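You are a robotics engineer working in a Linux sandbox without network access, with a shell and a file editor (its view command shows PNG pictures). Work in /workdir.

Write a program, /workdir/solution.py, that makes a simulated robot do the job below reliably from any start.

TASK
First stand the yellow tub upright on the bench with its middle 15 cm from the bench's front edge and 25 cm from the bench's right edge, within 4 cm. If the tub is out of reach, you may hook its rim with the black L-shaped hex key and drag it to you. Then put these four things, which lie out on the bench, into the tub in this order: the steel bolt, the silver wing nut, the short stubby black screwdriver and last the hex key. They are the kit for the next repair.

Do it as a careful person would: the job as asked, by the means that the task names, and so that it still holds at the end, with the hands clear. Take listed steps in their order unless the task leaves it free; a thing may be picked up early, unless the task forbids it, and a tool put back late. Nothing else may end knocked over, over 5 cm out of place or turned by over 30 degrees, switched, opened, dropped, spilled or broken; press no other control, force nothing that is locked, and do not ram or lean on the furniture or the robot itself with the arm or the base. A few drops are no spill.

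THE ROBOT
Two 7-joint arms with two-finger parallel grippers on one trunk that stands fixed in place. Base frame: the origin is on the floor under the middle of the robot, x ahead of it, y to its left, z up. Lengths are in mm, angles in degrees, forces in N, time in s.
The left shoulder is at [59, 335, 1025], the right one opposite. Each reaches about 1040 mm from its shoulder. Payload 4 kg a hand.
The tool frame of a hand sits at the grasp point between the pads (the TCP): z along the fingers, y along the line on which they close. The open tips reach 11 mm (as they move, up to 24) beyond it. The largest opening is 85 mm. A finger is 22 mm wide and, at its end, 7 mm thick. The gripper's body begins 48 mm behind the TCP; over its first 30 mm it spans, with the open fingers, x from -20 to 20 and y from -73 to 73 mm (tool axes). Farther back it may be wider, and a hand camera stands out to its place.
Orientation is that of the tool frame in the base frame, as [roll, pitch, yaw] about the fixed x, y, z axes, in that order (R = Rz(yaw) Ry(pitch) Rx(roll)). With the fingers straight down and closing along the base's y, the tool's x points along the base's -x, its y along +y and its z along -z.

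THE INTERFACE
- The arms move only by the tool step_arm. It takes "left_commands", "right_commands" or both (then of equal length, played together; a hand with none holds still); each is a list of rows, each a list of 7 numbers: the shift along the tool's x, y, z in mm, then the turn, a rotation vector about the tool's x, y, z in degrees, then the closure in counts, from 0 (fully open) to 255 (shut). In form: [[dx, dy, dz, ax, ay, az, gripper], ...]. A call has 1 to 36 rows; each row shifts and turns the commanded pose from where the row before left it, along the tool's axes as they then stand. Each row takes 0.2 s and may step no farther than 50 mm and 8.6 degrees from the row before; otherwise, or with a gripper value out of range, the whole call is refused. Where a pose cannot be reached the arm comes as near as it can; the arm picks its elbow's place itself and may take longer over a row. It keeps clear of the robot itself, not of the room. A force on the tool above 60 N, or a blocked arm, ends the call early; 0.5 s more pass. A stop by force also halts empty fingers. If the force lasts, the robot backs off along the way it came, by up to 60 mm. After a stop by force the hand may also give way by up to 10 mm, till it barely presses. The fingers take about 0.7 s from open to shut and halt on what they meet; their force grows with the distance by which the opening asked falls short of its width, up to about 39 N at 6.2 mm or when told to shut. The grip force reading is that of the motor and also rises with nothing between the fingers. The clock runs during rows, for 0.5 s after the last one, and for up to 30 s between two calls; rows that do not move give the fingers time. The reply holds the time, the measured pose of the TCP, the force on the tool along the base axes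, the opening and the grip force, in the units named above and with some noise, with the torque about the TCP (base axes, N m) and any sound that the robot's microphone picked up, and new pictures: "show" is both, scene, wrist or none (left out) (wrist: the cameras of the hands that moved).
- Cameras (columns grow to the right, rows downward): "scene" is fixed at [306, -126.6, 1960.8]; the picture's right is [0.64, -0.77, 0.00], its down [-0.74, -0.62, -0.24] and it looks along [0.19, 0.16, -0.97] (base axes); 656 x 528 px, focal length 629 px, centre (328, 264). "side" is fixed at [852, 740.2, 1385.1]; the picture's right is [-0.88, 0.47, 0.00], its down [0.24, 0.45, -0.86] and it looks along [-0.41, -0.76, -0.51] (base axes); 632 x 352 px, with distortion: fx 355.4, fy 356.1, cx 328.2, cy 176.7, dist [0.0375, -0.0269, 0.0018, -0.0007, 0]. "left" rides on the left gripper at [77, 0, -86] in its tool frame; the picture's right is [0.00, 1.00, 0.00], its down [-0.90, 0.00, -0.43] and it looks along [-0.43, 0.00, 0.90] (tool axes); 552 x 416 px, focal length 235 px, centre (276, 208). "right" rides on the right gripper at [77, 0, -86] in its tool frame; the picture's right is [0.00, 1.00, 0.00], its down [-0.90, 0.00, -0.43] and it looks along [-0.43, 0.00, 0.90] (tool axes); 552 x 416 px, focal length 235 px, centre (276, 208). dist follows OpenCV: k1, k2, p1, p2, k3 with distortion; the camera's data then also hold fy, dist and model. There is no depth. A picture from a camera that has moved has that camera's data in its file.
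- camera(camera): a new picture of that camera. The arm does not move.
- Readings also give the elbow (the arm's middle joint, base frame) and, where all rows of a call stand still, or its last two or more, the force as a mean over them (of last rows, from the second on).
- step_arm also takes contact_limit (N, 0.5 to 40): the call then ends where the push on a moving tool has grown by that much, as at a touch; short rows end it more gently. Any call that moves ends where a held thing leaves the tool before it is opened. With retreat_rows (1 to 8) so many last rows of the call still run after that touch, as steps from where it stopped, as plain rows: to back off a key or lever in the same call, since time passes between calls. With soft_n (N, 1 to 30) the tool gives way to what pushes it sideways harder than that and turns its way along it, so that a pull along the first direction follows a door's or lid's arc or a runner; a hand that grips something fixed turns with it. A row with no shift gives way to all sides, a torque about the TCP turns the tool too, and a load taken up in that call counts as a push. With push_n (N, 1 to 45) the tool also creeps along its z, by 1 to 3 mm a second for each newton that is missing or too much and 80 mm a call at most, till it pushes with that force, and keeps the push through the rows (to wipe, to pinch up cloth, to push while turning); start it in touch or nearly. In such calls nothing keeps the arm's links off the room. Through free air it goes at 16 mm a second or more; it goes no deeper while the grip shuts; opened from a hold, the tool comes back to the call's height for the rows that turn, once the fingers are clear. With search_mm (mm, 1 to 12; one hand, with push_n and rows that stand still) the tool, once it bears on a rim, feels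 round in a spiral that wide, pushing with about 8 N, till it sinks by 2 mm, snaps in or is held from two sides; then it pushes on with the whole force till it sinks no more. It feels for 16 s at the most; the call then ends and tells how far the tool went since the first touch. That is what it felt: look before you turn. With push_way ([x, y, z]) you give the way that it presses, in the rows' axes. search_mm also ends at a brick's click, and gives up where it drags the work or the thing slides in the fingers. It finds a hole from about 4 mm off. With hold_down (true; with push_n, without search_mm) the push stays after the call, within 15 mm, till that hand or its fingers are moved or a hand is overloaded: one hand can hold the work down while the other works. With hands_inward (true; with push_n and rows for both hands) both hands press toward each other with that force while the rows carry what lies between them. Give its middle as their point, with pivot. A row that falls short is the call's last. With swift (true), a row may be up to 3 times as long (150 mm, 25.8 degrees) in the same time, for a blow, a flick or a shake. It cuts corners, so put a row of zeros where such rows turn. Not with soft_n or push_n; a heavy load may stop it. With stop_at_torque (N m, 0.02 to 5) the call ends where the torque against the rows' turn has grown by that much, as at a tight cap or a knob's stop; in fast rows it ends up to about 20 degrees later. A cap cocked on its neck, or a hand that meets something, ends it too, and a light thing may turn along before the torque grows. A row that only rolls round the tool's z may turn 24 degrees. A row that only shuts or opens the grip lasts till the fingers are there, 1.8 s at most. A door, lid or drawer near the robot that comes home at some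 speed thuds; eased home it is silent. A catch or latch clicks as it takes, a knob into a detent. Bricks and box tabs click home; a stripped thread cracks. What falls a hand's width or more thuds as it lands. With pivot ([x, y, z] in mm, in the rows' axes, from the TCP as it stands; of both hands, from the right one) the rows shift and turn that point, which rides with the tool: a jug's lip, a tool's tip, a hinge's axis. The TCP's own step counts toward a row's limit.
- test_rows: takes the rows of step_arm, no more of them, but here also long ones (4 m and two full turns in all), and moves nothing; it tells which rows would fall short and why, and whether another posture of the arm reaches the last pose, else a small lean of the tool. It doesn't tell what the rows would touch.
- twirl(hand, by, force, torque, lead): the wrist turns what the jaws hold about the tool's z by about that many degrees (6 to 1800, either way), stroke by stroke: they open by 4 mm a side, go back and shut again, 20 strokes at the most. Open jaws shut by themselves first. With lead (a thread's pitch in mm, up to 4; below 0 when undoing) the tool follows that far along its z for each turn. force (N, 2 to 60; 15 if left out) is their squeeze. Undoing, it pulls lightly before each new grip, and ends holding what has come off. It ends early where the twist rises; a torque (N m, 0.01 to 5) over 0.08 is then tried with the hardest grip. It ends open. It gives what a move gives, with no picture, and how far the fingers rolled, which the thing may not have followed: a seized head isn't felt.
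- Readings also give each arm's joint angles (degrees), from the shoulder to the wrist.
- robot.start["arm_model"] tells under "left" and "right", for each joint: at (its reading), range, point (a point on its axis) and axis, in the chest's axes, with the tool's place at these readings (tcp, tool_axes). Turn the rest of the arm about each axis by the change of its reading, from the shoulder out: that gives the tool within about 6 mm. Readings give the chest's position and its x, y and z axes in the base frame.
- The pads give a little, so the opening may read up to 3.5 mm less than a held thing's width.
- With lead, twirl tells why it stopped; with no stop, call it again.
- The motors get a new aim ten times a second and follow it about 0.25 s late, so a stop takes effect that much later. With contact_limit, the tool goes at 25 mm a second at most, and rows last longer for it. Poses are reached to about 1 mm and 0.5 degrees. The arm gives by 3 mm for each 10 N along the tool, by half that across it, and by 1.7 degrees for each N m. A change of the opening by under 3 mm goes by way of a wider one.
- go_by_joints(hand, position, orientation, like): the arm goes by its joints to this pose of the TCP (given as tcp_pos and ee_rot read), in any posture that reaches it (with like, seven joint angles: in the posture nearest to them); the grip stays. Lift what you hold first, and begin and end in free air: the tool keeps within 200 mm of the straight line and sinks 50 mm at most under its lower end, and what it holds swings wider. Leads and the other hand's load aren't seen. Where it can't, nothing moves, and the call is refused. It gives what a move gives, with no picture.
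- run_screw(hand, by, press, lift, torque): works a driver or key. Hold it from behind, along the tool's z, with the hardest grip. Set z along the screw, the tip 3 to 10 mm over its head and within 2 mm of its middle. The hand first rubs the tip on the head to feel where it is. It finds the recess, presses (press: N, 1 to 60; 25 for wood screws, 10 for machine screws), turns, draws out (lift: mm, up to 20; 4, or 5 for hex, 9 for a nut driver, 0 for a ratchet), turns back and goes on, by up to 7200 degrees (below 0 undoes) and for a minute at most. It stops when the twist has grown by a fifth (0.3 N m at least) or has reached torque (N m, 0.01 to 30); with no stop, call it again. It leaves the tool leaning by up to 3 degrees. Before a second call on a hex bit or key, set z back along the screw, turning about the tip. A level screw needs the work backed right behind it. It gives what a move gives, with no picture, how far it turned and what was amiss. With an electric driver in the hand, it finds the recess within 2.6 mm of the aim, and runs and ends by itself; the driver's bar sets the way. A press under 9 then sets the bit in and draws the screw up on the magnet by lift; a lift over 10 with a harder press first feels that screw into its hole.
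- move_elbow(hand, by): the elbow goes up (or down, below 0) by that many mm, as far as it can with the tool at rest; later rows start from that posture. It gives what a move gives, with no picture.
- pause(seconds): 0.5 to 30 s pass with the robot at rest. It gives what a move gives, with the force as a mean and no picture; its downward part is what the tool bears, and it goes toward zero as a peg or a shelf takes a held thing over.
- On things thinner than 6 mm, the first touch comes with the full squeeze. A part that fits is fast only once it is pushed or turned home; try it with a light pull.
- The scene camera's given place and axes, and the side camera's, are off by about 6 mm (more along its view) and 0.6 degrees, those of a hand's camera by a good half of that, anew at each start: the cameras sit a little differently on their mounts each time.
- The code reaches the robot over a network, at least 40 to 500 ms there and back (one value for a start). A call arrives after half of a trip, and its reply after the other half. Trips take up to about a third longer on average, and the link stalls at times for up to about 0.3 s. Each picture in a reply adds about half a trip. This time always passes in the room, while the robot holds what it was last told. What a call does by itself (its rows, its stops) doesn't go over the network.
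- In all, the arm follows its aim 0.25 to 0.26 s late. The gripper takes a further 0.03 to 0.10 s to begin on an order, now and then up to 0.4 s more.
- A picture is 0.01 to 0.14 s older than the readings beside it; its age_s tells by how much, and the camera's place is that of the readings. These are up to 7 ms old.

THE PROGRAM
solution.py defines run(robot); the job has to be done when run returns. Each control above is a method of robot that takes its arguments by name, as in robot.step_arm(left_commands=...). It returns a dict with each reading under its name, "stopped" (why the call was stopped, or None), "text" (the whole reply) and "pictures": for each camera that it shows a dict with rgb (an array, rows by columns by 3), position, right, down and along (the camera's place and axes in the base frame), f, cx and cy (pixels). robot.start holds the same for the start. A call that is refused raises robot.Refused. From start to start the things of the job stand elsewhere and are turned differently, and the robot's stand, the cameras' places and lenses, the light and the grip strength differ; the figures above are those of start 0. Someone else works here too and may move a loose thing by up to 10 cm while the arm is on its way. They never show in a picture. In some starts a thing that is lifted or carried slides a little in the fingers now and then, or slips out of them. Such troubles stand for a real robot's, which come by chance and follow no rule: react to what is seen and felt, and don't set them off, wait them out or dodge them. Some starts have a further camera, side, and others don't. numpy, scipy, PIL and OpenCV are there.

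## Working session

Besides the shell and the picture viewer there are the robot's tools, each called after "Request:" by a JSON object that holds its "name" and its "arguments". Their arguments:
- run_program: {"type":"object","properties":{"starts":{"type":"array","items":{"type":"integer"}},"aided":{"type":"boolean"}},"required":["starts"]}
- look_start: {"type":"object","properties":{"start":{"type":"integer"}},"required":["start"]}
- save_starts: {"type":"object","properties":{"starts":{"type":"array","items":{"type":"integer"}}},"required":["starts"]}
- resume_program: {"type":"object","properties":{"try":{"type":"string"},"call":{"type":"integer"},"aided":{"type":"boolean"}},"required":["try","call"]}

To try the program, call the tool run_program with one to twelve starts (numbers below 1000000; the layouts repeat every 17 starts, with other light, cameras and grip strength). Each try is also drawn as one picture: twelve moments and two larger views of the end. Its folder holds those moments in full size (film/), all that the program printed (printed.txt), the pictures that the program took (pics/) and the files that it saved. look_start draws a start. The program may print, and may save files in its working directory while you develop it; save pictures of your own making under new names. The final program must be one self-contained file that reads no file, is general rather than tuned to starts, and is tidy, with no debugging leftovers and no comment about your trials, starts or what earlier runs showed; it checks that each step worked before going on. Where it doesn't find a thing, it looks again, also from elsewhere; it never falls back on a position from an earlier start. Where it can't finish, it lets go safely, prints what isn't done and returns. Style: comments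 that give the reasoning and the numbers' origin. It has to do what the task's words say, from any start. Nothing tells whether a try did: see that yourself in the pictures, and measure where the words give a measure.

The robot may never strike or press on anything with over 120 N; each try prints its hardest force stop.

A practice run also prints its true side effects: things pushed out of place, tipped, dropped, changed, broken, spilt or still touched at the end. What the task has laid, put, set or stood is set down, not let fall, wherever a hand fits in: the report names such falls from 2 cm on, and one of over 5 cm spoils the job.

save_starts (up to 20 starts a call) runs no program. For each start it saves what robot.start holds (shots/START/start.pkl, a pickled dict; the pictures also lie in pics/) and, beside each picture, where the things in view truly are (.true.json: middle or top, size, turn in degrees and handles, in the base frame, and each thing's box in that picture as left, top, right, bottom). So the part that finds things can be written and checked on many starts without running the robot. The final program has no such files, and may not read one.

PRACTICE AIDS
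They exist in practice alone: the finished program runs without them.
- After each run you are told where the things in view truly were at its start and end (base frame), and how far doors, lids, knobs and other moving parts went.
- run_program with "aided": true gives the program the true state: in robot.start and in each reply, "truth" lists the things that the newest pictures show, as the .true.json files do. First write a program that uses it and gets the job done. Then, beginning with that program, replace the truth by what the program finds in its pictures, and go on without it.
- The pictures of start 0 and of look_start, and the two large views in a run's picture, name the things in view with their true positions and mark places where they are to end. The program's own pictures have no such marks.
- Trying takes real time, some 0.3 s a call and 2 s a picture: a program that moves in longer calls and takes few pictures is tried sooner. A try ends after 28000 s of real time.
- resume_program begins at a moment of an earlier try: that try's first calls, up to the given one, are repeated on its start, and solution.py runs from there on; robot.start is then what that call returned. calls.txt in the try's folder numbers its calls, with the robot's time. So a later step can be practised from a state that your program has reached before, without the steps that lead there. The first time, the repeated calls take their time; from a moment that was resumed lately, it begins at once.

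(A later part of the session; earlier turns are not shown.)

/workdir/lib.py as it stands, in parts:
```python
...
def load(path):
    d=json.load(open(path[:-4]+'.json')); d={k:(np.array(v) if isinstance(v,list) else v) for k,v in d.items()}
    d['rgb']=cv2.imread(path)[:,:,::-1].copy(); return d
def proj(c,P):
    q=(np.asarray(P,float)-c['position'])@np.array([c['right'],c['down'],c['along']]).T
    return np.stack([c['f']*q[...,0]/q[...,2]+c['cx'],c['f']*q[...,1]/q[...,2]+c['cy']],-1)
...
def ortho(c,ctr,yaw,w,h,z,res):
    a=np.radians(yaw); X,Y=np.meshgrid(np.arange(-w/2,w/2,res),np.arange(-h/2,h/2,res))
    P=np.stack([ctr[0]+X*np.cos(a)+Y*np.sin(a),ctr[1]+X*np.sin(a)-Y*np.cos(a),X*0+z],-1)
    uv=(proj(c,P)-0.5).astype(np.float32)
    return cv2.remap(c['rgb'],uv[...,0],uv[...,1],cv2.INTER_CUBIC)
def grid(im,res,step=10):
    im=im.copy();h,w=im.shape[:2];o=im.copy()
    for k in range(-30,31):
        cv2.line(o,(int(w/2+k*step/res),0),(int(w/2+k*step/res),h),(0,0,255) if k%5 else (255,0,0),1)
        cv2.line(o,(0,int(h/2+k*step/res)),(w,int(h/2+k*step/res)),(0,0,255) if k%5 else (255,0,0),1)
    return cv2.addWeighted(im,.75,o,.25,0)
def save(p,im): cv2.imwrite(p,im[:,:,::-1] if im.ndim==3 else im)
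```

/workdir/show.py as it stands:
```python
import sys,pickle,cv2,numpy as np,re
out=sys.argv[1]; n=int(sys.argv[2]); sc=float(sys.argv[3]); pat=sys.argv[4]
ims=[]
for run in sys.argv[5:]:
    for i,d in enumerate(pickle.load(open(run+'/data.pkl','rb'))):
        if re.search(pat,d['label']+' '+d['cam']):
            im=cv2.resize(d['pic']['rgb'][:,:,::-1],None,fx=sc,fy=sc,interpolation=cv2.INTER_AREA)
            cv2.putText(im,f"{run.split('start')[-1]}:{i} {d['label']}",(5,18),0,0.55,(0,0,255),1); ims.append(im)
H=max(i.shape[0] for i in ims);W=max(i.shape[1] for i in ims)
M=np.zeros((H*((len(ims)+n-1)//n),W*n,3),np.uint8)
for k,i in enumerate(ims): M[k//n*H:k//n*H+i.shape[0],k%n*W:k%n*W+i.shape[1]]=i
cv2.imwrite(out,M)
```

```bash
cd /workdir && grep -v '^$' runs/008_start9/printed.txt | sed -n 28,42p | cut -c1-220;  grep -v '^$' runs/008_start7/printed.txt | grep -B7 -A3 '^197.6' | cut -c1-220; python show.py v/a.png 3 0.8 '^(tub check|bolt look|bolt pre|bolt low) ' runs/008_start9
```

```text
65.0 tub set right [462. -50. 855.] 90 -> [462.8, -50.6, 874.9] w 3.1 25.1 [0.1, -1.6, -0.8] None ['stopped in row 2 (right hand): the force on the tool changed']
    truth moved parts tub [509.0, -50.0, 867.0] -> [510.0, -51.0, 837.0] 180.0 2 [800.0, 874.0]
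66.5 tub open right [463. -51. 875.] 90 -> [462.3, -50.3, 874.6] w 29.9 0.1 [-0.9, -0.7, -0.3] [-0.15, -0.14, -0.02] []
68.1 tub up right [462. -50. 940.] 90 -> [463.1, -50.1, 938.8] w 29.9 0.1 [0.5, 0.0, 1.1] [-0.09, -0.24, 0.46] []
70.8 tub check right [468. -77. 990.] 32 -> [468.8, -77.6, 991.0] w 85.4 0.0 [0.4, 0.1, 0.9] [0.18, -0.17, 0.41] []
{'name': 'parts tub', 'centre': [509.0, -50.0, 835.0], 'size': [100.0, 160.0, 70.0], 'yaw': -180.0, 'tilt': 0, 'foot_top_z': [800.0, 870.0], 'handles': [[509.0, 27.0, 834.0]]}
72.5 up right [469. -78. 930.] 32 -> [469.6, -75.7, 930.3] w 85.4 0.1 [0.8, -1.0, -0.5] [0.38, -0.1, -0.69] []
74.3 bolt look right [431.  36. 930.] 45 -> [429.9, 37.8, 928.6] w 85.4 0.1 [-0.3, -0.4, -0.4] [-0.35, 0.5, 0.17] []
77.0 bolt pre right [456.  64. 900.] -2 -> [454.8, 64.6, 900.7] w 85.4 0.0 [-1.2, -0.5, 0.1] [0.22, 0.12, 0.17] []
78.7 bolt low right [456.  64. 850.] -2 -> [455.6, 63.4, 850.3] w 30.6 0.2 [1.0, 0.6, -0.5] [-0.11, 0.52, 0.23] []
    truth moved parts tub [509.0, -50.0, 835.0] -> [570.0, -41.0, 835.0] -152.0 0 [800.0, 870.0]
    truth moved pencil [699.0, -62.0, 804.0] -> [726.0, -64.0, 804.0] -5.0 0 [800.0, 808.0]
80.5 bolt down right [456.  64. 826.] -2 -> [455.5, 63.4, 825.9] w 30.1 0.1 [-0.7, -0.2, -0.1] None []
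82.7 bolt close right [456.  64. 826.] -2 -> [455.5, 63.4, 826.1] w 9.4 29.1 [-0.1, 0.4, 0.2] [0.03, -0.07, 0.36] []
84.8 bolt lift right [456.  64. 910.] -2 -> [455.5, 64.2, 911.1] w 9.4 28.4 [-0.6, 0.2, 1.1] [-0.47, 0.12, 0.02] []
178.0 up right [ 456. -129.  981.] 27 -> [453.8, -129.6, 982.0] w 85.4 0.0 [0.6, -0.5, 0.3] [0.42, 0.09, 0.09] []
181.6 park right [ 300. -560. 1050.] -43 -> [299.3, -560.9, 1052.7] w 85.4 0.0 [-0.4, 0.9, 0.4] [-0.29, -0.93, -0.19] []
183.6 up left [296. 560. 930.] 44 -> [291.5, 560.2, 933.2] w 85.3 0.1 [0.8, 0.6, -0.1] [0.43, 0.1, -0.81] []
187.7 large hex key look left [563.  97. 930.] -25 -> [560.7, 98.3, 933.0] w 85.3 0.1 [-0.7, 0.3, 0.5] [0.63, -0.6, 0.32] []
191.4 large hex key pre left [579.  78. 900.] -114 -> [576.0, 78.6, 902.7] w 85.3 0.1 [0.2, -0.3, 0.7] [-0.07, -0.21, 0.32] []
193.2 large hex key low left [579.  78. 850.] -114 -> [575.8, 77.7, 851.5] w 27.6 0.0 [-0.1, -0.2, -0.2] [0.15, 0.5, -0.15] []
195.1 large hex key down left [579.  78. 825.] -114 -> [576.2, 78.3, 825.9] w 27.6 0.1 [0.0, 0.2, -0.5] None []
197.6 large hex key close left [579.  78. 825.] -114 -> [578.2, 77.4, 831.0] w 0.1 28.9 [-0.6, 0.0, 6.8] [-0.62, 0.16, 5.63] []
198.8 up left [578.  77. 930.] -26 -> [576.2, 78.3, 835.1] w 0.1 30.9 [-0.8, -0.4, 1.1] None ['stopped in row 3 (left hand): the held thing left the tool; the commanded pose is now the measured one']
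202.2 large hex key look left [563.  97. 930.] -25 -> [562.1, 97.9, 929.1] w 85.2 0.1 [0.2, -1.1, -0.1] [0.22, 0.07, 0.14] []
206.1 large hex key pre left [578.  78. 900.] -112 -> [577.2, 78.2, 899.4] w 85.2 0.1 [0.1, 0.1, 0.7] [-0.32, 0.08, -0.2] []
```

View /workdir/v/a.png

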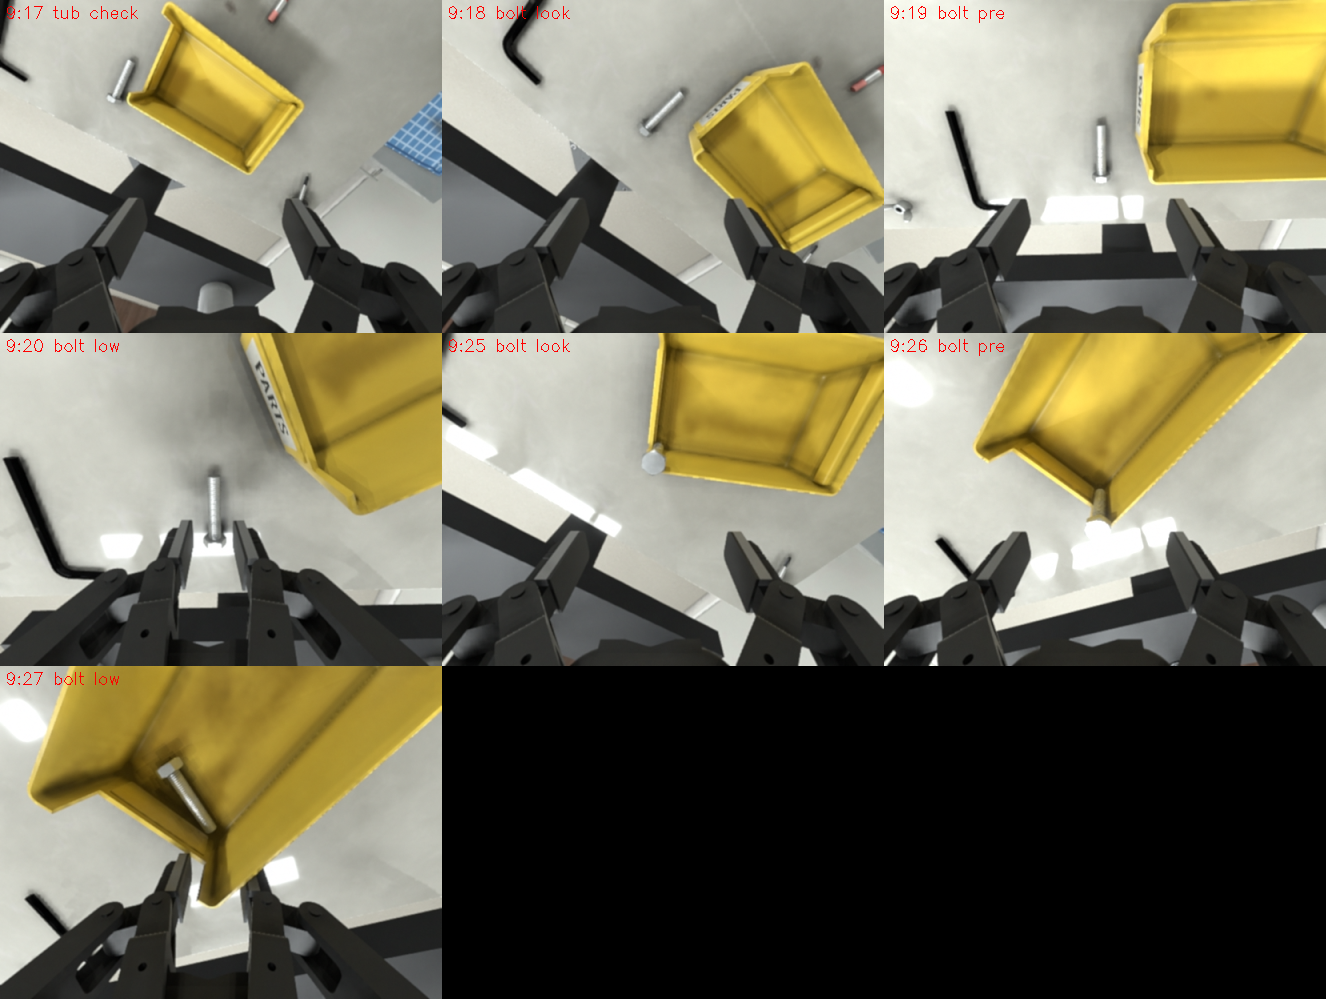

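```bash
cd /workdir && cat > mkset.py <<'E'
import pickle,glob,numpy as np
out=[]
for run in sorted(glob.glob('runs/00[678]_*')):
    D=pickle.load(open(run+'/data.pkl','rb')); s=int(run.split('start')[-1])
    for i,d in enumerate(D):
        p=d['pic']
        for k in ('position','right','down','along'): p[k]=np.array(p[k],float)
        d['id']=f'{s}:{i}'; d['start']=s
        if s==10 and i>16: continue
        out.append(d)
pickle.dump(out,open('set.pkl','wb')); print(len(out))
E
python mkset.py; ls -la set.pkl
cat > crops.py <<'E'
import pickle,sys,re,numpy as np,cv2
from lib import *
D=pickle.load(open('set.pkl','rb')); name=sys.argv[1]; pat=sys.argv[2]; W=int(sys.argv[3]); ims=[]
for d in D:
    if d['cam'] not in('left','right') or not re.search(pat,d['label']): continue
    t=d['truth'].get(name)
    if not t or t['centre'][2]>822: continue
    if np.linalg.norm(np.subtract(t['centre'],d['truth']['parts tub']['centre'])[:2])<70: continue
    uv=proj(d['pic'],t['centre'])
    if not(20<uv[0]<530 and 10<uv[1]<240): continue
    im=ortho(d['pic'],t['centre'],t['yaw'],W,W*0.7,t['centre'][2]-2,0.5).copy()
    cv2.putText(im,d['id']+' '+d['label'].split()[-1],(2,10),0,0.35,(255,0,0),1); ims.append(im)
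print(len(ims)); n=int(sys.argv[4]); ims=ims[::max(1,len(ims)//int(sys.argv[5]))][:int(sys.argv[5])]
while len(ims)%n: ims.append(ims[0]*0)
save('v/a.png',np.vstack([np.hstack(ims[i:i+n]) for i in range(0,len(ims),n)]))
E
python crops.py 'wing nut' 'survey|nut (look|pre|low)' 64 12 96; cp v/a.png v/b.png; python crops.py 'bolt' 'survey|bolt (look|pre|low)' 84 10 70
```

```text
699
-rw-r--r-- 1 agent agent 497379994 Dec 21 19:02 set.pkl
84
83
```

View /workdir/v/b.png

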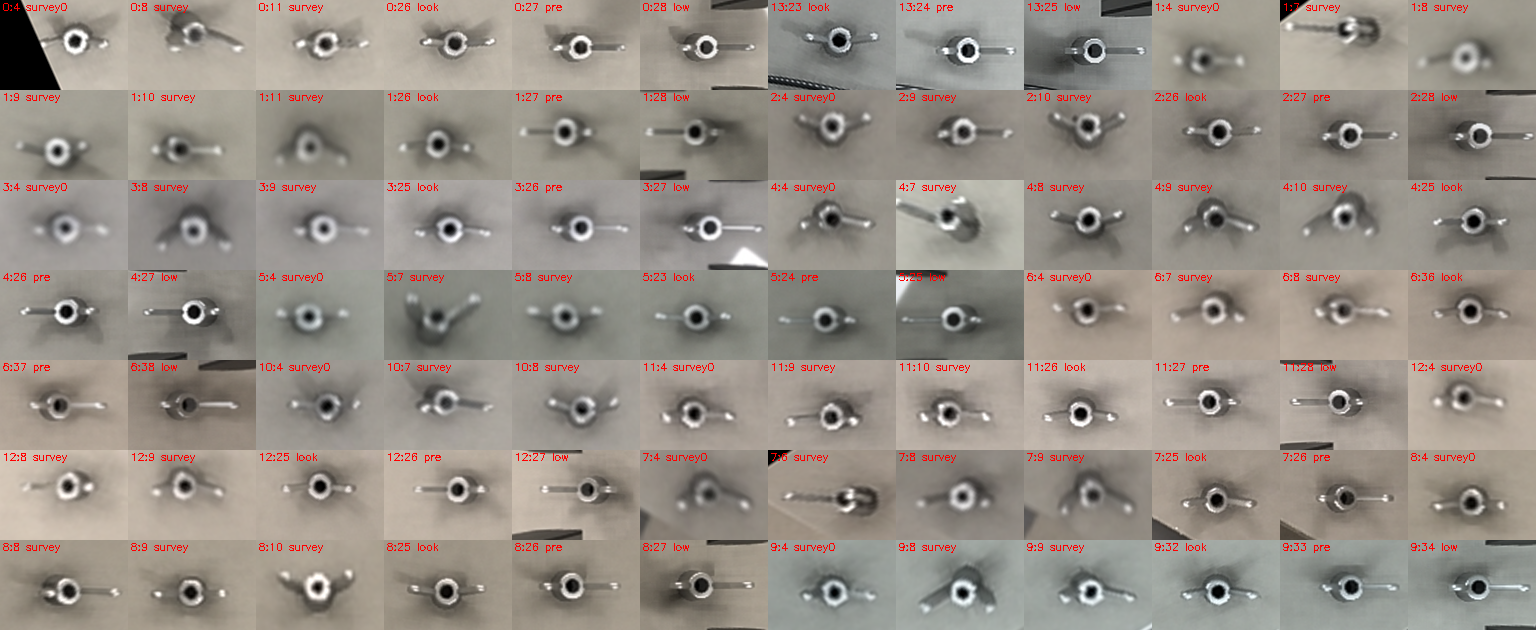

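View /workdir/v/a.png

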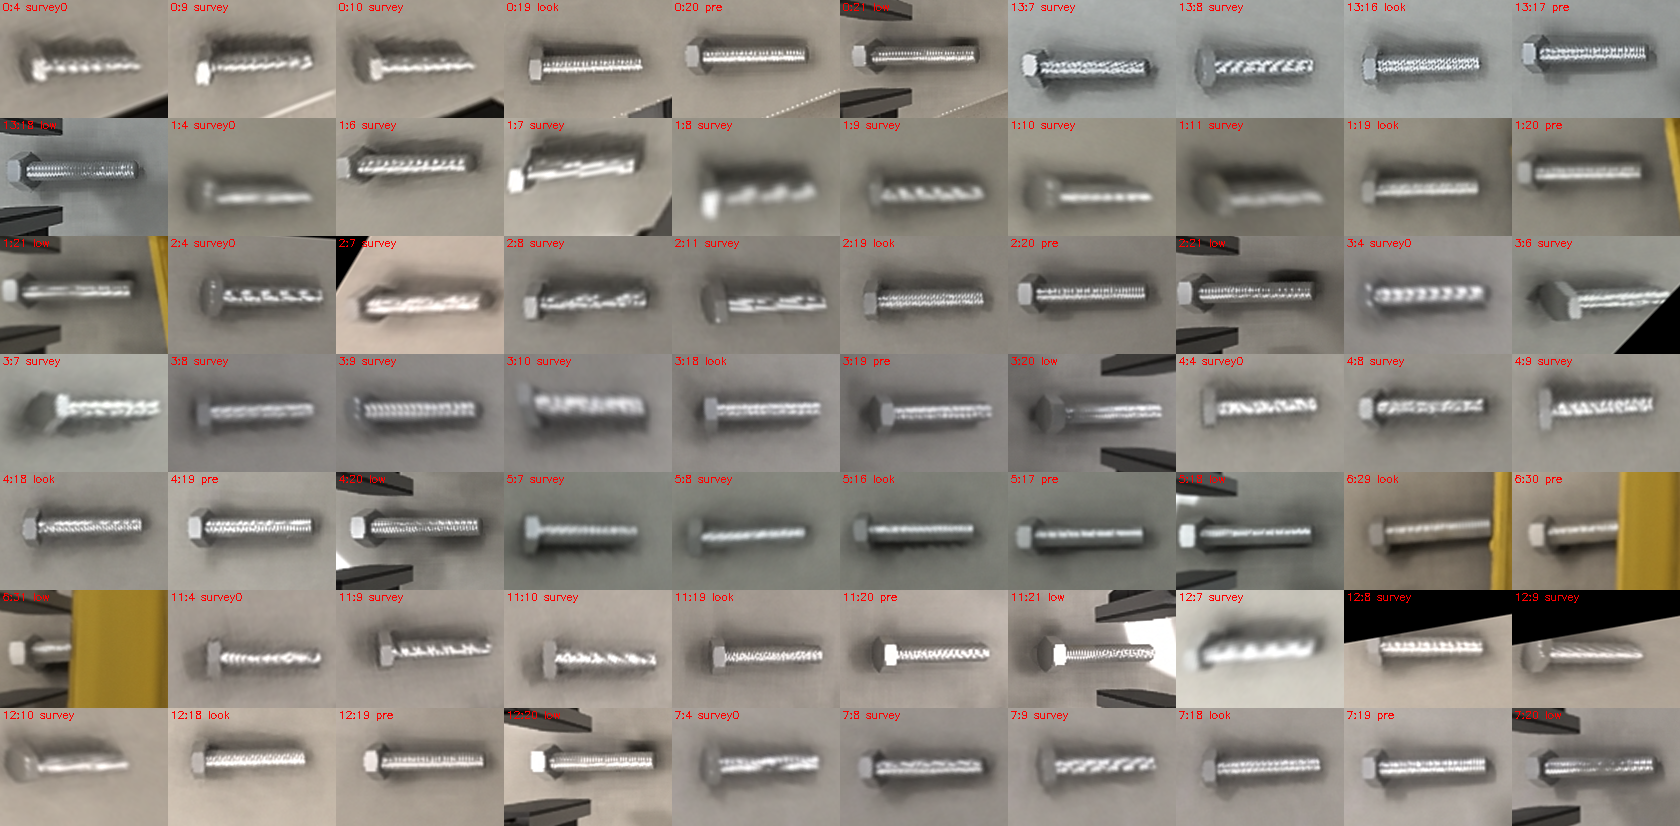

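```bash
cd /workdir && cat > t1.py <<'E'
import pickle,numpy as np,cv2
from lib import *
D=pickle.load(open('set.pkl','rb')); ims=[]
for s in (0,1,3,5,9,11):
  for h in ('left','right'):
    st=[d['pic']['rgb'] for d in D if d['start']==s and d['cam']==h and d['label'].startswith(('survey','start','park')) and (d['width'] or 0)>84]
    st=[a/np.percentile(a[:220],60)*170 for a in st]
    m=np.max(st,0).clip(0,255).astype(np.uint8)
    c=cv2.resize(m[235:345,125:430],None,fx=2,fy=2,interpolation=cv2.INTER_NEAREST); cv2.putText(c,f'{s} {h} {len(st)}',(250,20),0,0.5,(255,0,0),1); ims.append(c)
save('v/a.png',np.vstack([np.hstack(ims[i:i+2]) for i in range(0,len(ims),2)]))
E
python t1.py
```

```text
(no output)
```

View /workdir/v/a.png

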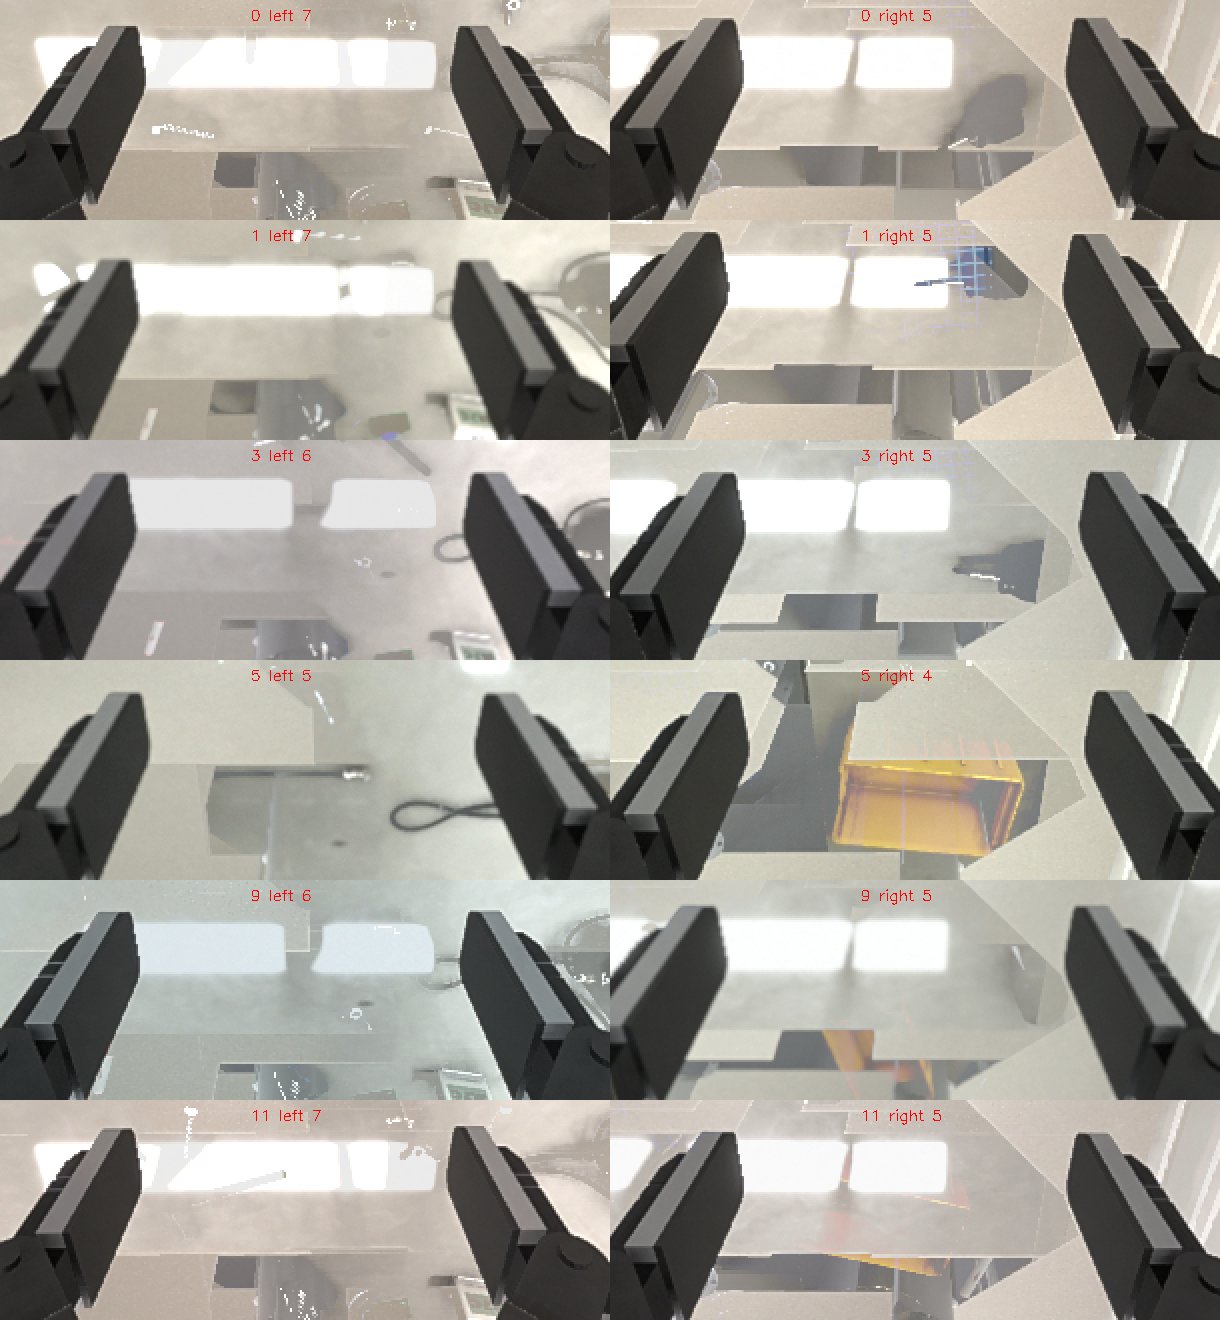

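```bash
mkdir -p /workdir/src && cd /workdir && cat > src/a_base.py <<'E'
import itertools
from dataclasses import dataclass, replace

import cv2
import numpy as np
from scipy import ndimage, optimize
from scipy.spatial.transform import Rotation

BENCH_Z = 800.0


def unit(angle):
    return np.array([np.cos(np.radians(angle)), np.sin(np.radians(angle))])


def heading(vector):
    return float(np.degrees(np.arctan2(vector[1], vector[0])))


def wrap(angle):
    return (angle + 180) % 360 - 180


def distance(a, b):
    return float(np.hypot(a[0] - b[0], a[1] - b[1]))


@dataclass(frozen=True)
class Frame:
    """A place and a turn on the bench. With flip -1 the frame's y is mirrored (a thing on its other side)."""
    x: float
    y: float
    yaw: float = 0.0
    flip: int = 1

    @property
    def xy(self):
        return np.array([self.x, self.y])

    @property
    def axes(self):
        return np.array([unit(self.yaw), self.flip * unit(self.yaw + 90)])

    def to_base(self, points):
        """Points of this frame in the base frame; a third coordinate is passed on."""
        out = np.array(points, float)
        out[..., :2] = out[..., :2] @ self.axes + self.xy
        return out

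    def to_local(self, points):
        out = np.array(points, float)
        out[..., :2] = (out[..., :2] - self.xy) @ self.axes.T
        return out


def lattice(xs, ys):
    """All pairs (x, y), as an array with one row for each y and one column for each x."""
    return np.stack(np.meshgrid(xs, ys), -1).astype(float)


def at_height(points, z):
    points = np.asarray(points, float)
    return np.concatenate([points, np.broadcast_to(z, points.shape[:-1])[..., None]], -1)


def disc(radius):
    size = 2 * int(round(radius)) + 1
    return cv2.getStructuringElement(cv2.MORPH_ELLIPSE, (size, size))


def grow(mask, radius):
    return cv2.dilate(mask.astype(np.uint8), disc(radius)) > 0


def shrink(mask, radius):
    return cv2.erode(mask.astype(np.uint8), disc(radius)) > 0


def blur(image, sigma):
    return cv2.GaussianBlur(image.astype(np.float32), (0, 0), sigma)


class View:
    """A picture with its camera. `clear` marks the pixels that the robot's own fingers do not cover."""

    def __init__(self, picture, offset=(0, 0, 0), fingers=None):
        self.rgb = np.asarray(picture["rgb"])
        self.axes = np.array([picture["right"], picture["down"], picture["along"]], float)
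        self.eye = np.array(picture["position"], float) + np.asarray(offset) @ self.axes
        self.focal = picture["f"]
        self.centre = np.array([picture["cx"], picture["cy"]]) - 0.5  # OpenCV counts from a pixel's middle
        self.clear = np.ones(self.rgb.shape[:2], np.uint8)
        for outline in fingers or []:
            cv2.fillConvexPoly(self.clear, cv2.convexHull(self.pixels(outline).round().astype(np.int32)), 0)

    def pixels(self, points):
        seen = (np.asarray(points, float) - self.eye) @ self.axes.T
        return self.focal * seen[..., :2] / np.maximum(seen[..., 2:], 1.0) + self.centre

    def on_plane(self, pixels, z):
        rays = at_height((np.asarray(pixels, float) - self.centre) / self.focal, 1.0) @ self.axes
        return self.eye + rays * (z - self.eye[2]) / np.minimum(rays[..., 2:], -0.05)

    def sample(self, image, points, outside=0):
        """What an image of this view's size shows at an array of points in the base frame."""
        where = self.pixels(points).astype(np.float32)
        return cv2.remap(image, where, None, cv2.INTER_LINEAR, borderValue=outside)

    def shows(self, points):
        return self.sample(self.clear.astype(np.float32), points) > 0.99

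    @property
    def log_grey(self):
        """Differences of the logarithm do not depend on the light's strength; the 8 tames the grain in black."""
        return np.log(self.rgb.mean(2, dtype=np.float32) + 8)
E
cat > src/b_bench.py <<'E'


def edge_marks(view, frame, us, vs):
    """For a lattice in the bench's plane: how clearly an edge runs along v and along u, and where the view sees."""
    points = at_height(frame.to_base(lattice(us, vs)), BENCH_Z)
    image = blur(view.sample(view.log_grey, points), 0.8)
    seen = shrink(view.shows(points), 3)
    slope_v, slope_u = np.abs(np.gradient(image))
    marks = []
    for across, along, window in ((slope_u, slope_v, (1, 5)), (slope_v, slope_u, (5, 1))):
        # Only the crest of a slope counts, so that soft shadows give no broad bands.
        crest = across - ndimage.minimum_filter(ndimage.uniform_filter(across, window[::-1]), window)
        crest *= across >= ndimage.maximum_filter(across, window)
        marks.append(np.clip((crest - 2 * along) / 0.015, 0, 1) * seen)
    return marks[0], marks[1], seen


def ahead(values, count, axis):
    """The sum of the next `count` values along an axis."""
    return ndimage.uniform_filter1d(values, count, axis, mode="constant", origin=-(count // 2)) * count


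def corner_guesses(views, tub):
    step = 4
    us, vs = np.arange(-760, 260, step), np.arange(-600, 900, step)
    guesses = []
    for yaw in np.arange(-60, 60.1, 1.0):
        frame = Frame(*tub, yaw)
        front = right = 0
        for view in views:
            along_v, along_u, _ = edge_marks(view, frame, us, vs)
            f = ahead(ndimage.maximum_filter1d(along_v, 3, 1), 800 // step, 0)
            r = ahead(ndimage.maximum_filter1d(along_u, 3, 0), 450 // step, 1)
            front = front + ndimage.maximum_filter1d(f, 5, 1)
            right = right + ndimage.maximum_filter1d(r, 5, 0)
        score = np.sqrt(np.maximum(front * right, 0)) * (us < -50) * (vs < 0)[:, None]
        peaks = np.argwhere((score == ndimage.maximum_filter(score, 9)) & (score > 0.6 * score.max()))
        guesses += [(score[i, j], Frame(*frame.to_base([us[j], vs[i]]), yaw)) for i, j in peaks]
    kept = []
    for score, frame in sorted(guesses, key=lambda guess: -guess[0]):
        if all(distance(frame.xy, other.xy) > 35 for _, other in kept):
            kept.append((score, frame))
            if len(kept) == 5: break
    return kept
E
cat > dev.py <<'E'
import glob,pickle,json,numpy as np,cv2,time,sys,re
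import lib
exec(compile(''.join(open(f).read() for f in sorted(glob.glob('/workdir/src/*.py'))),'/workdir/_all.py','exec'))
open('/workdir/_all.py','w').write(''.join(open(f).read() for f in sorted(glob.glob('/workdir/src/*.py'))))
def shot(s):
    d=pickle.load(open(f'/workdir/shots/{s}/start.pkl','rb')); th={}
    for f in glob.glob(f'/workdir/shots/{s}/pics/*.true.json'):
        for t in json.load(open(f))['things']:
            if t.get('centre') and t['centre'][2]>980: continue
            th.setdefault(t['name'],t)
    return d,th
def true_bench(th):
    ang=th['pencil']['yaw']+4 if 'pencil' in th else 0
    ang=0 if abs(wrap(ang))<20 else -45
    if 'fan plug' in th: c=np.array(th['fan plug']['centre'][:2])-306*unit(ang)-564*unit(ang+90)
    else: c=np.array(th['pencil']['centre'][:2])-339*unit(ang)-238*unit(ang+90)
    return Frame(*c,ang)
E
cat > t2.py <<'E'
from dev import *
for s in list(range(34))+[50,67,84]:
    d,th=shot(s); b=true_bench(th); t=time.time()
    g=corner_guesses([View(d['pictures']['scene'])],th['parts tub']['centre'][:2])
    print(s,round(time.time()-t,1),[(int(sc),*b.to_local(f.xy).round().astype(int).tolist(),int(f.yaw-b.yaw)) for sc,f in g[:4]])
E
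python t2.py
```

```text
0 5.5 [(148, 0, 10, 0), (106, -136, 2, 0), (98, 6, -37, 1), (73, -45, 13, -3)]Traceback (most recent call last):
  File "/workdir/t2.py", line 3, in <module>
    d,th=shot(s); b=true_bench(th); t=time.time()
                    ~~~~~~~~~~^^^^
  File "/workdir/dev.py", line 16, in true_bench
    else: c=np.array(th['pencil']['centre'][:2])-339*unit(ang)-238*unit(ang+90)
                     ~~^^^^^^^^^^
KeyError: 'pencil'
```

```bash
cd /workdir && cat > t3.py <<'E'
from dev import *
D=pickle.load(open('set.pkl','rb'))
for l in range(17):
    r=[]
    ths=[shot(s)[1] for s in list(range(34))+[50,67,84] if s%17==l]+[d['truth'] for d in D if d['start']==l][-1:]
    for th in ths:
        try: b=true_bench(th); r.append((round(b.x),round(b.y),b.yaw))
        except KeyError: pass
        if 'work bench' in th: r.append(th['work bench'].get('top') or th['work bench'].get('centre'))
    print(l,r)
E
python t3.py
```

```text
0 [(310, -300, 0), (310, -300, 0), (310, -300, 0), [700.0, 550.0, 800.0]]
1 [(310, -300, 0), (310, -300, 0), [700.0, 550.0, 800.0]]
2 [(310, -300, 0), (310, -300, 0), [700.0, 550.0, 800.0]]
3 [(360, -300, 0), (360, -300, 0), [750.0, 550.0, 800.0]]
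4 [(360, -300, 0), (360, -300, 0), (360, -300, 0), [750.0, 550.0, 800.0]]
5 [(410, -300, 0), (410, -300, 0)]
6 [(410, -250, 0), [800.0, 600.0, 800.0], (410, -250, 0), [800.0, 600.0, 800.0]]
7 [[750.0, 500.0, 800.0], (360, -350, 0), (360, -350, 0), [750.0, 500.0, 800.0]]
8 [(360, -350, 0), [750.0, 500.0, 800.0], (360, -350, 0), (360, -350, 0), [750.0, 500.0, 800.0]]
9 [(360, -300, 0), [750.0, 550.0, 800.0], (360, -300, 0), [750.0, 550.0, 800.0]]
10 [[800.0, 550.0, 800.0], (410, -300, 0)]
11 [(310, -300, 0), (310, -300, 0), (310, -300, 0), [700.0, 550.0, 800.0]]
12 [(360, -350, 0), (360, -350, 0), [750.0, 500.0, 800.0]]
13 [(410, -300, 0), (409, -303, 0), [800.0, 550.0, 800.0]]
14 [(360, -250, 0)]
15 [(369, -350, 0)]
16 [(79, -501, -45), [955.0, -177.0, 800.0], (387, -884, 0), [955.0, -177.0, 800.0], (146, -570, -45), (78, -502, -45), [955.0, -177.0, 800.0], (79, -501, -45), [955.0, -177.0, 800.0]]
```

```bash
cd /workdir && cat >> dev.py <<'E'
CORNERS=[(310,-300)]*3+[(360,-300)]*2+[(410,-300),(410,-250),(360,-350),(360,-350),(360,-300),(410,-300),(310,-300),(360,-350),(410,-300),(360,-250),(360,-350),(78,-502)]
def true_bench(s): return Frame(*CORNERS[s%17],-45 if s%17==16 else 0)
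E
cat > t2.py <<'E'
from dev import *
def show(s,views,tub):
    b=true_bench(s); t=time.time()
    g=corner_guesses(views,tub)
    print(s,round(time.time()-t,1),[(int(sc),*b.to_local(f.xy).round().astype(int).tolist(),int(f.yaw-b.yaw)) for sc,f in g[:3]],flush=True)
if sys.argv[1]=='a':
  for s in list(range(14,34))+[50,67,84]:
    d,th=shot(s); show(s,[View(d['pictures']['scene'])],th['parts tub']['centre'][:2])
else:
  D=pickle.load(open('set.pkl','rb'))
  for s in range(14):
    d=[d for d in D if d['start']==s and d['cam']=='scene' and d['label']=='park'][0]
    show(s,[View(d['pic'])],d['truth']['parts tub']['centre'][:2])
E
python t2.py a > a.txt & python t2.py b; wait; cat a.txt
```

```text
0 5.8 [(148, 0, 10, 0), (106, -136, 14, 0), (98, 6, -37, 1)]
1 4.9 [(138, 4, 9, 0), (111, -108, -7, 0), (99, -142, 6, -2)]
2 5.7 [(122, 4, -3, 0), (117, -140, -407, 0), (114, -120, -15, 0)]
3 5.9 [(133, -189, -203, 0), (128, -189, -247, 0), (108, -145, -11, 0)]
4 6.0 [(121, -153, -425, 0), (118, 19, -1, 0), (114, -145, -465, 0)]
5 6.0 [(129, -8, 2, 0), (99, -236, -10, 0), (96, -14, -251, 1)]
6 5.7 [(136, -206, -322, 0), (124, 27, 3, 1), (115, -187, -364, 2)]
7 6.0 [(123, 18, 17, 1), (119, -154, -2, 1), (111, -176, -316, 0)]
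8 5.8 [(133, -181, -254, -1), (128, -181, -298, -1), (112, -126, -24, 0)]
9 5.6 [(127, -174, -340, 0), (127, 6, 20, 0), (120, -182, -386, -1)]
10 5.8 [(134, -222, -307, 0), (127, -182, -307, 0), (111, -230, -345, -1)]
11 5.6 [(130, 8, 2, 0), (119, -108, -14, 0), (109, -136, -365, -1)]
12 5.5 [(141, -5, -1, 0), (112, -173, -5, 0), (75, -200, 21, -3)]
13 5.6 [(148, 2, -11, 0), (110, 16, -63, 1), (96, -218, -23, 0)]
14 5.8 [(111, -7, 15, 1), (102, -176, -376, 1), (101, -177, -336, 1)]
15 4.8 [(137, 4, 12, 0), (109, -142, -10, 1), (94, -148, -208, 0)]
16 5.8 [(107, 19, 4, 0), (78, 11, -216, 0), (76, 13, -256, 1)]
17 5.6 [(114, 20, -10, 0), (109, -100, -6, 0), (82, -56, -22, 2)]
18 6.0 [(99, -116, -263, 0), (97, -116, -223, 0), (96, -92, -7, 0)]
19 6.1 [(121, -124, -455, 0), (121, -107, -24, 1), (117, -12, -3, 0)]
20 5.9 [(103, 3, 13, 0), (95, -171, -249, 1), (87, -137, -239, 0)]
21 6.0 [(126, -189, -362, -1), (122, 3, 19, 0), (116, -141, -369, 0)]
22 6.1 [(138, -212, -174, 0), (132, -212, -218, 0), (119, -4, 14, 0)]
23 6.2 [(121, 2, 2, 0), (116, -208, -279, -1), (108, -209, -319, -1)]
24 5.9 [(117, -160, -4, 0), (117, -180, -344, 0), (114, -171, -382, 1)]
25 5.7 [(122, 6, -12, 0), (102, -158, -12, 0), (92, -34, -1, -2)]
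26 5.9 [(126, -6, -8, 0), (99, -10, -196, 0), (96, -158, -212, 0)]
27 5.7 [(134, -210, -275, 0), (122, -164, -280, 1), (108, 14, 21, 0)]
28 5.5 [(109, -116, -302, 0), (96, -355, -297, -1), (94, -321, -307, 1)]
29 5.5 [(99, -137, -5, 0), (93, 7, -5, 0), (77, -181, -337, 0)]
30 5.0 [(125, -214, -387, 0), (114, 10, 13, 0), (111, -178, -387, 0)]
31 5.0 [(128, -164, -466, 0), (115, -4, 2, 0), (103, -155, -8, 1)]
32 5.1 [(137, 8, 4, 0), (104, 2, -251, 1), (85, 3, -287, 1)]
33 4.9 [(122, 3, -32, 0), (102, -13, -196, 0), (101, 799, -32, 90)]
50 4.7 [(104, -1, -12, 0), (95, -1, -52, 0), (87, -1, -240, 0)]
67 4.6 [(123, 29, -16, 1), (109, 728, -384, 91), (104, 817, -2, 91)]
84 4.3 [(117, 21, -16, 1), (96, 769, -15, 91), (71, 617, -18, 91)]
```

```bash
cd /workdir && cat > t3.py <<'E'
from dev import *
D=pickle.load(open('set.pkl','rb')); ims=[]
for z in (740,1025):
  for s in (2,6,9):
    d=[d for d in D if d['start']==s and d['cam']=='scene' and d['label']=='park'][0]
    im=lib.ortho(d['pic'],(100,0),90,1200,700,z,2.5); ims.append(lib.grid(im,2.5,50))
lib.save('v/a.png',np.vstack([np.hstack(ims[:3]),np.hstack(ims[3:])]))
E
python t3.py
```

```text
(no output)
```

View /workdir/v/a.png

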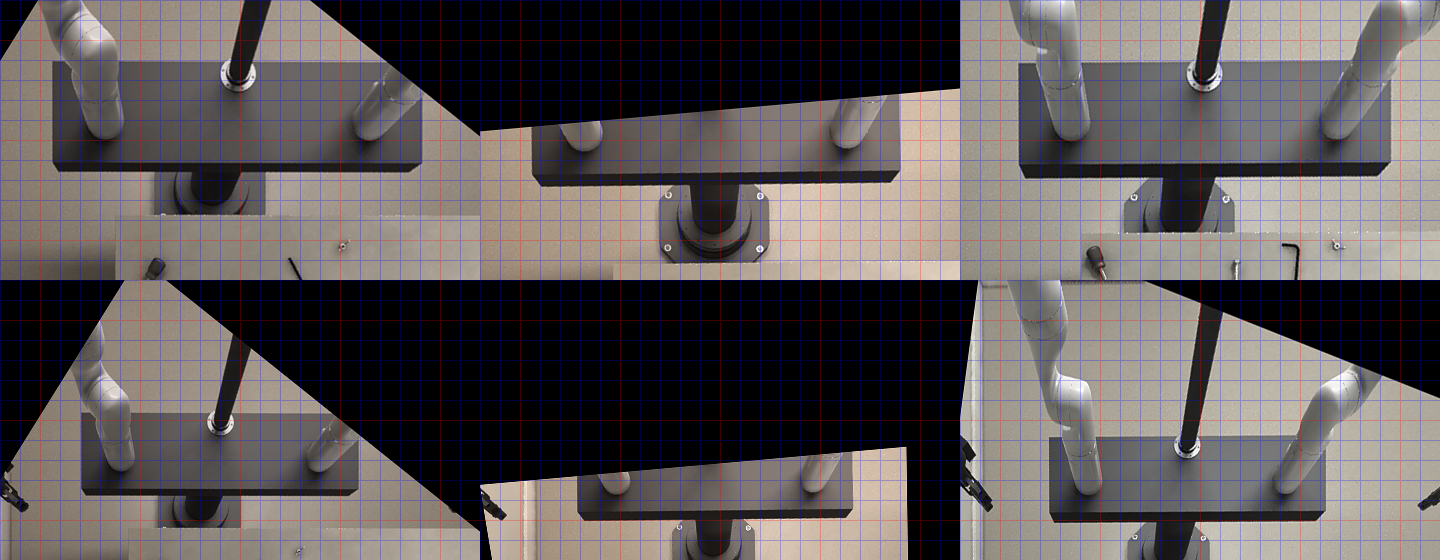

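```bash
cd /workdir && python - <<'E'
import re
s=open('src/a_base.py').read()
s=s.replace('''    def __init__(self, picture, offset=(0, 0, 0), fingers=None):''','''    def __init__(self, picture, offset=(0, 0, 0), covers=()):''').replace("for outline in fingers or []:","for outline in covers:")
s=s.replace('''def disc(radius):''','''def box(xs, ys, zs):
    return np.array(list(itertools.product(xs, ys, zs)), float)


def disc(radius):''')
open('src/a_base.py','w').write(s)
E
cat > src/b_bench.py <<'E'


TRUNK_PLATE = box((-130, 180), (-485, 485), (660, 780))


def edge_marks(image, seen):
    """How clearly an edge runs down the columns, and along the rows, of a top view (0 to 1)."""
    slope_down, slope_right = np.abs(np.gradient(blur(image, 0.8)))
    marks = []
    for across, along, window in ((slope_right, slope_down, (1, 5)), (slope_down, slope_right, (5, 1))):
        # Only the crest of a slope counts, so that soft shadows give no marks.
        crest = across - ndimage.minimum_filter(across, window)
        crest *= across >= ndimage.maximum_filter(across, window)
        marks.append(np.clip((crest - 2 * along) / 0.015, 0, 1) * seen)
    return marks


def mean_ahead(values, count, axis):
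    """The mean of the next `count` values along an axis."""
    return ndimage.uniform_filter1d(values.astype(np.float32), count, axis, mode="constant", origin=-(count // 2))


def guess_corners(view, tub):
    step = 5
    us, vs = np.arange(-760, 400, step), np.arange(-600, 900, step)
    grey = view.log_grey
    guesses = []
    for yaw in np.arange(-60, 60.1, 1.0):
        frame = Frame(*tub, yaw)
        points = at_height(frame.to_base(lattice(us, vs)), BENCH_Z)
        front, right = edge_marks(view.sample(grey, points), shrink(view.shows(points), 3))
        front = mean_ahead(ndimage.maximum_filter1d(front, 3, 1), 800 // step, 0)
        right = mean_ahead(ndimage.maximum_filter1d(right, 3, 0), 450 // step, 1)
        score = front * right * (us < -50) * (vs < 0)[:, None]
        peaks = np.argwhere((score == ndimage.maximum_filter(score, 9)) & (score > 0.4 * score.max()))
        guesses += [(score[i, j], Frame(*frame.to_base([us[j], vs[i]]), yaw)) for i, j in peaks]
    kept = []
    for score, frame in sorted(guesses, key=lambda guess: -guess[0]):
        if len(kept) < 4 and all(distance(frame.xy, other.xy) > 35 for _, other in kept):
            kept.append((score, frame))
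    return kept
E
cat > t2.py <<'E'
from dev import *
def show(s,pic,tub):
    b=true_bench(s); t=time.time()
    g=guess_corners(View(pic,covers=[TRUNK_PLATE]),tub)
    print(s,round(time.time()-t,1),[(int(100*sc),*b.to_local(f.xy).round().astype(int).tolist(),int(f.yaw-b.yaw)) for sc,f in g[:3]],flush=True)
if sys.argv[1]=='a':
  for s in list(range(14,34))+[50,67,84]:
    d,th=shot(s); show(s,d['pictures']['scene'],th['parts tub']['centre'][:2])
else:
  D=pickle.load(open('set.pkl','rb'))
  for s in range(14):
    d=[d for d in D if d['start']==s and d['cam']=='scene' and d['label']=='park'][0]
    show(s,d['pic'],d['truth']['parts tub']['centre'][:2])
E
python t2.py a > a.txt & python t2.py b; wait; cat a.txt
```

```text
0 2.0 [(95, -4, 9, 0), (44, -2, -28, 1), (33, -39, 17, -3)]
1 2.0 [(82, 8, 5, 0), (41, 8, -40, 0), (22, -40, 24, -4)]
2 2.1 [(64, -4, -5, 0), (33, -17, -387, -1), (26, 13, -420, 2)]
3 2.1 [(46, 0, -3, 0), (34, -5, -208, 0), (30, 28, -259, 3)]
4 2.2 [(60, 16, -3, 1), (44, 0, -429, -1), (38, 33, -445, 2)]
5 2.3 [(67, -9, 0, 0), (38, -19, -255, 0), (28, -22, -70, -1)]
6 2.2 [(67, 19, -3, 1), (35, 18, -366, 0), (26, -20, 5, -2)]
7 2.1 [(59, 1, 15, 0), (30, 6, -360, 0), (23, -35, 22, -3)]
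8 2.1 [(52, 8, -15, 0), (27, -4, -268, -1), (20, -5, -308, -1)]
9 2.1 [(61, -3, 13, 0), (39, 18, -381, 2), (37, -11, -355, -1)]
10 2.1 [(44, 4, -15, 0), (23, -8, -313, -1), (23, -17, -357, -2)]
11 2.2 [(66, 5, -9, 0), (28, -8, -372, -1), (25, 13, -46, 1)]
12 2.1 [(85, -4, 4, 0), (27, -41, 15, -3), (20, 40, -4, 4)]
13 2.2 [(98, 4, -13, 0), (48, 6, -51, 1), (23, -30, -3, -3)]
14 2.0 [(52, -4, 7, 1), (25, -5, -361, 0), (23, -24, -326, -2)]
15 2.1 [(74, -2, 10, 0), (38, -2, -225, 0), (30, -41, -209, -4)]
16 2.1 [(34, 10, 0, 0), (21, 56, -271, 4), (21, 27, -81, 2)]
17 2.1 [(49, 11, -6, 0), (17, 23, -119, 2), (16, 31, -334, 2)]
18 2.1 [(22, 4, -3, 1), (22, -12, -237, -1), (16, -13, -272, -1)]
19 2.2 [(56, 2, -18, 1), (38, -13, -462, -1), (32, 20, -475, 2)]
20 2.3 [(43, 5, 22, 0), (32, 5, -233, 0), (26, -39, 31, -3)]
21 2.2 [(65, -1, 14, 0), (47, -14, -374, -1), (38, 8, -408, 1)]
22 2.1 [(72, -11, 10, -1), (49, -14, -180, -1), (43, -15, -225, -1)]
23 2.1 [(55, 9, -8, 1), (31, -8, -288, -1), (29, 27, -298, 3)]
24 2.1 [(48, 3, 3, 1), (39, -21, -356, -2), (35, 10, -382, 1)]
25 2.1 [(67, -2, -5, 0), (32, -2, -220, 0), (30, -33, 12, -3)]
26 2.0 [(66, 4, -4, 1), (43, -3, -222, 0), (33, -3, -62, 0)]
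27 2.1 [(46, 4, 10, 0), (34, 15, -286, 1), (22, -31, -279, -3)]
28 2.1 [(35, 10, 1, 0), (23, 10, -314, 0), (17, 61, -320, 5)]
29 2.0 [(37, 1, 4, 0), (16, 1, 89, 0), (15, 282, 12, -2)]
30 2.0 [(55, 9, 7, 0), (38, -12, -392, -2), (37, 22, -406, 1)]
31 2.0 [(62, 5, 4, 0), (28, -19, -471, -2), (20, 29, -480, 2)]
32 1.9 [(75, -2, 10, 0), (45, 9, -252, 1), (37, -2, -65, 0)]
33 2.0 [(51, 795, -20, 90), (44, 740, -20, 90), (43, 0, -25, 0)]
50 1.9 [(37, 17, -8, 1), (30, 18, -48, 1), (21, -13, -28, -3)]
67 2.0 [(58, 22, -8, 1), (56, 807, 6, 91), (54, 724, -376, 91)]
84 1.9 [(46, 755, -20, 90), (40, 15, -20, 0), (24, 605, -20, 90)]
```

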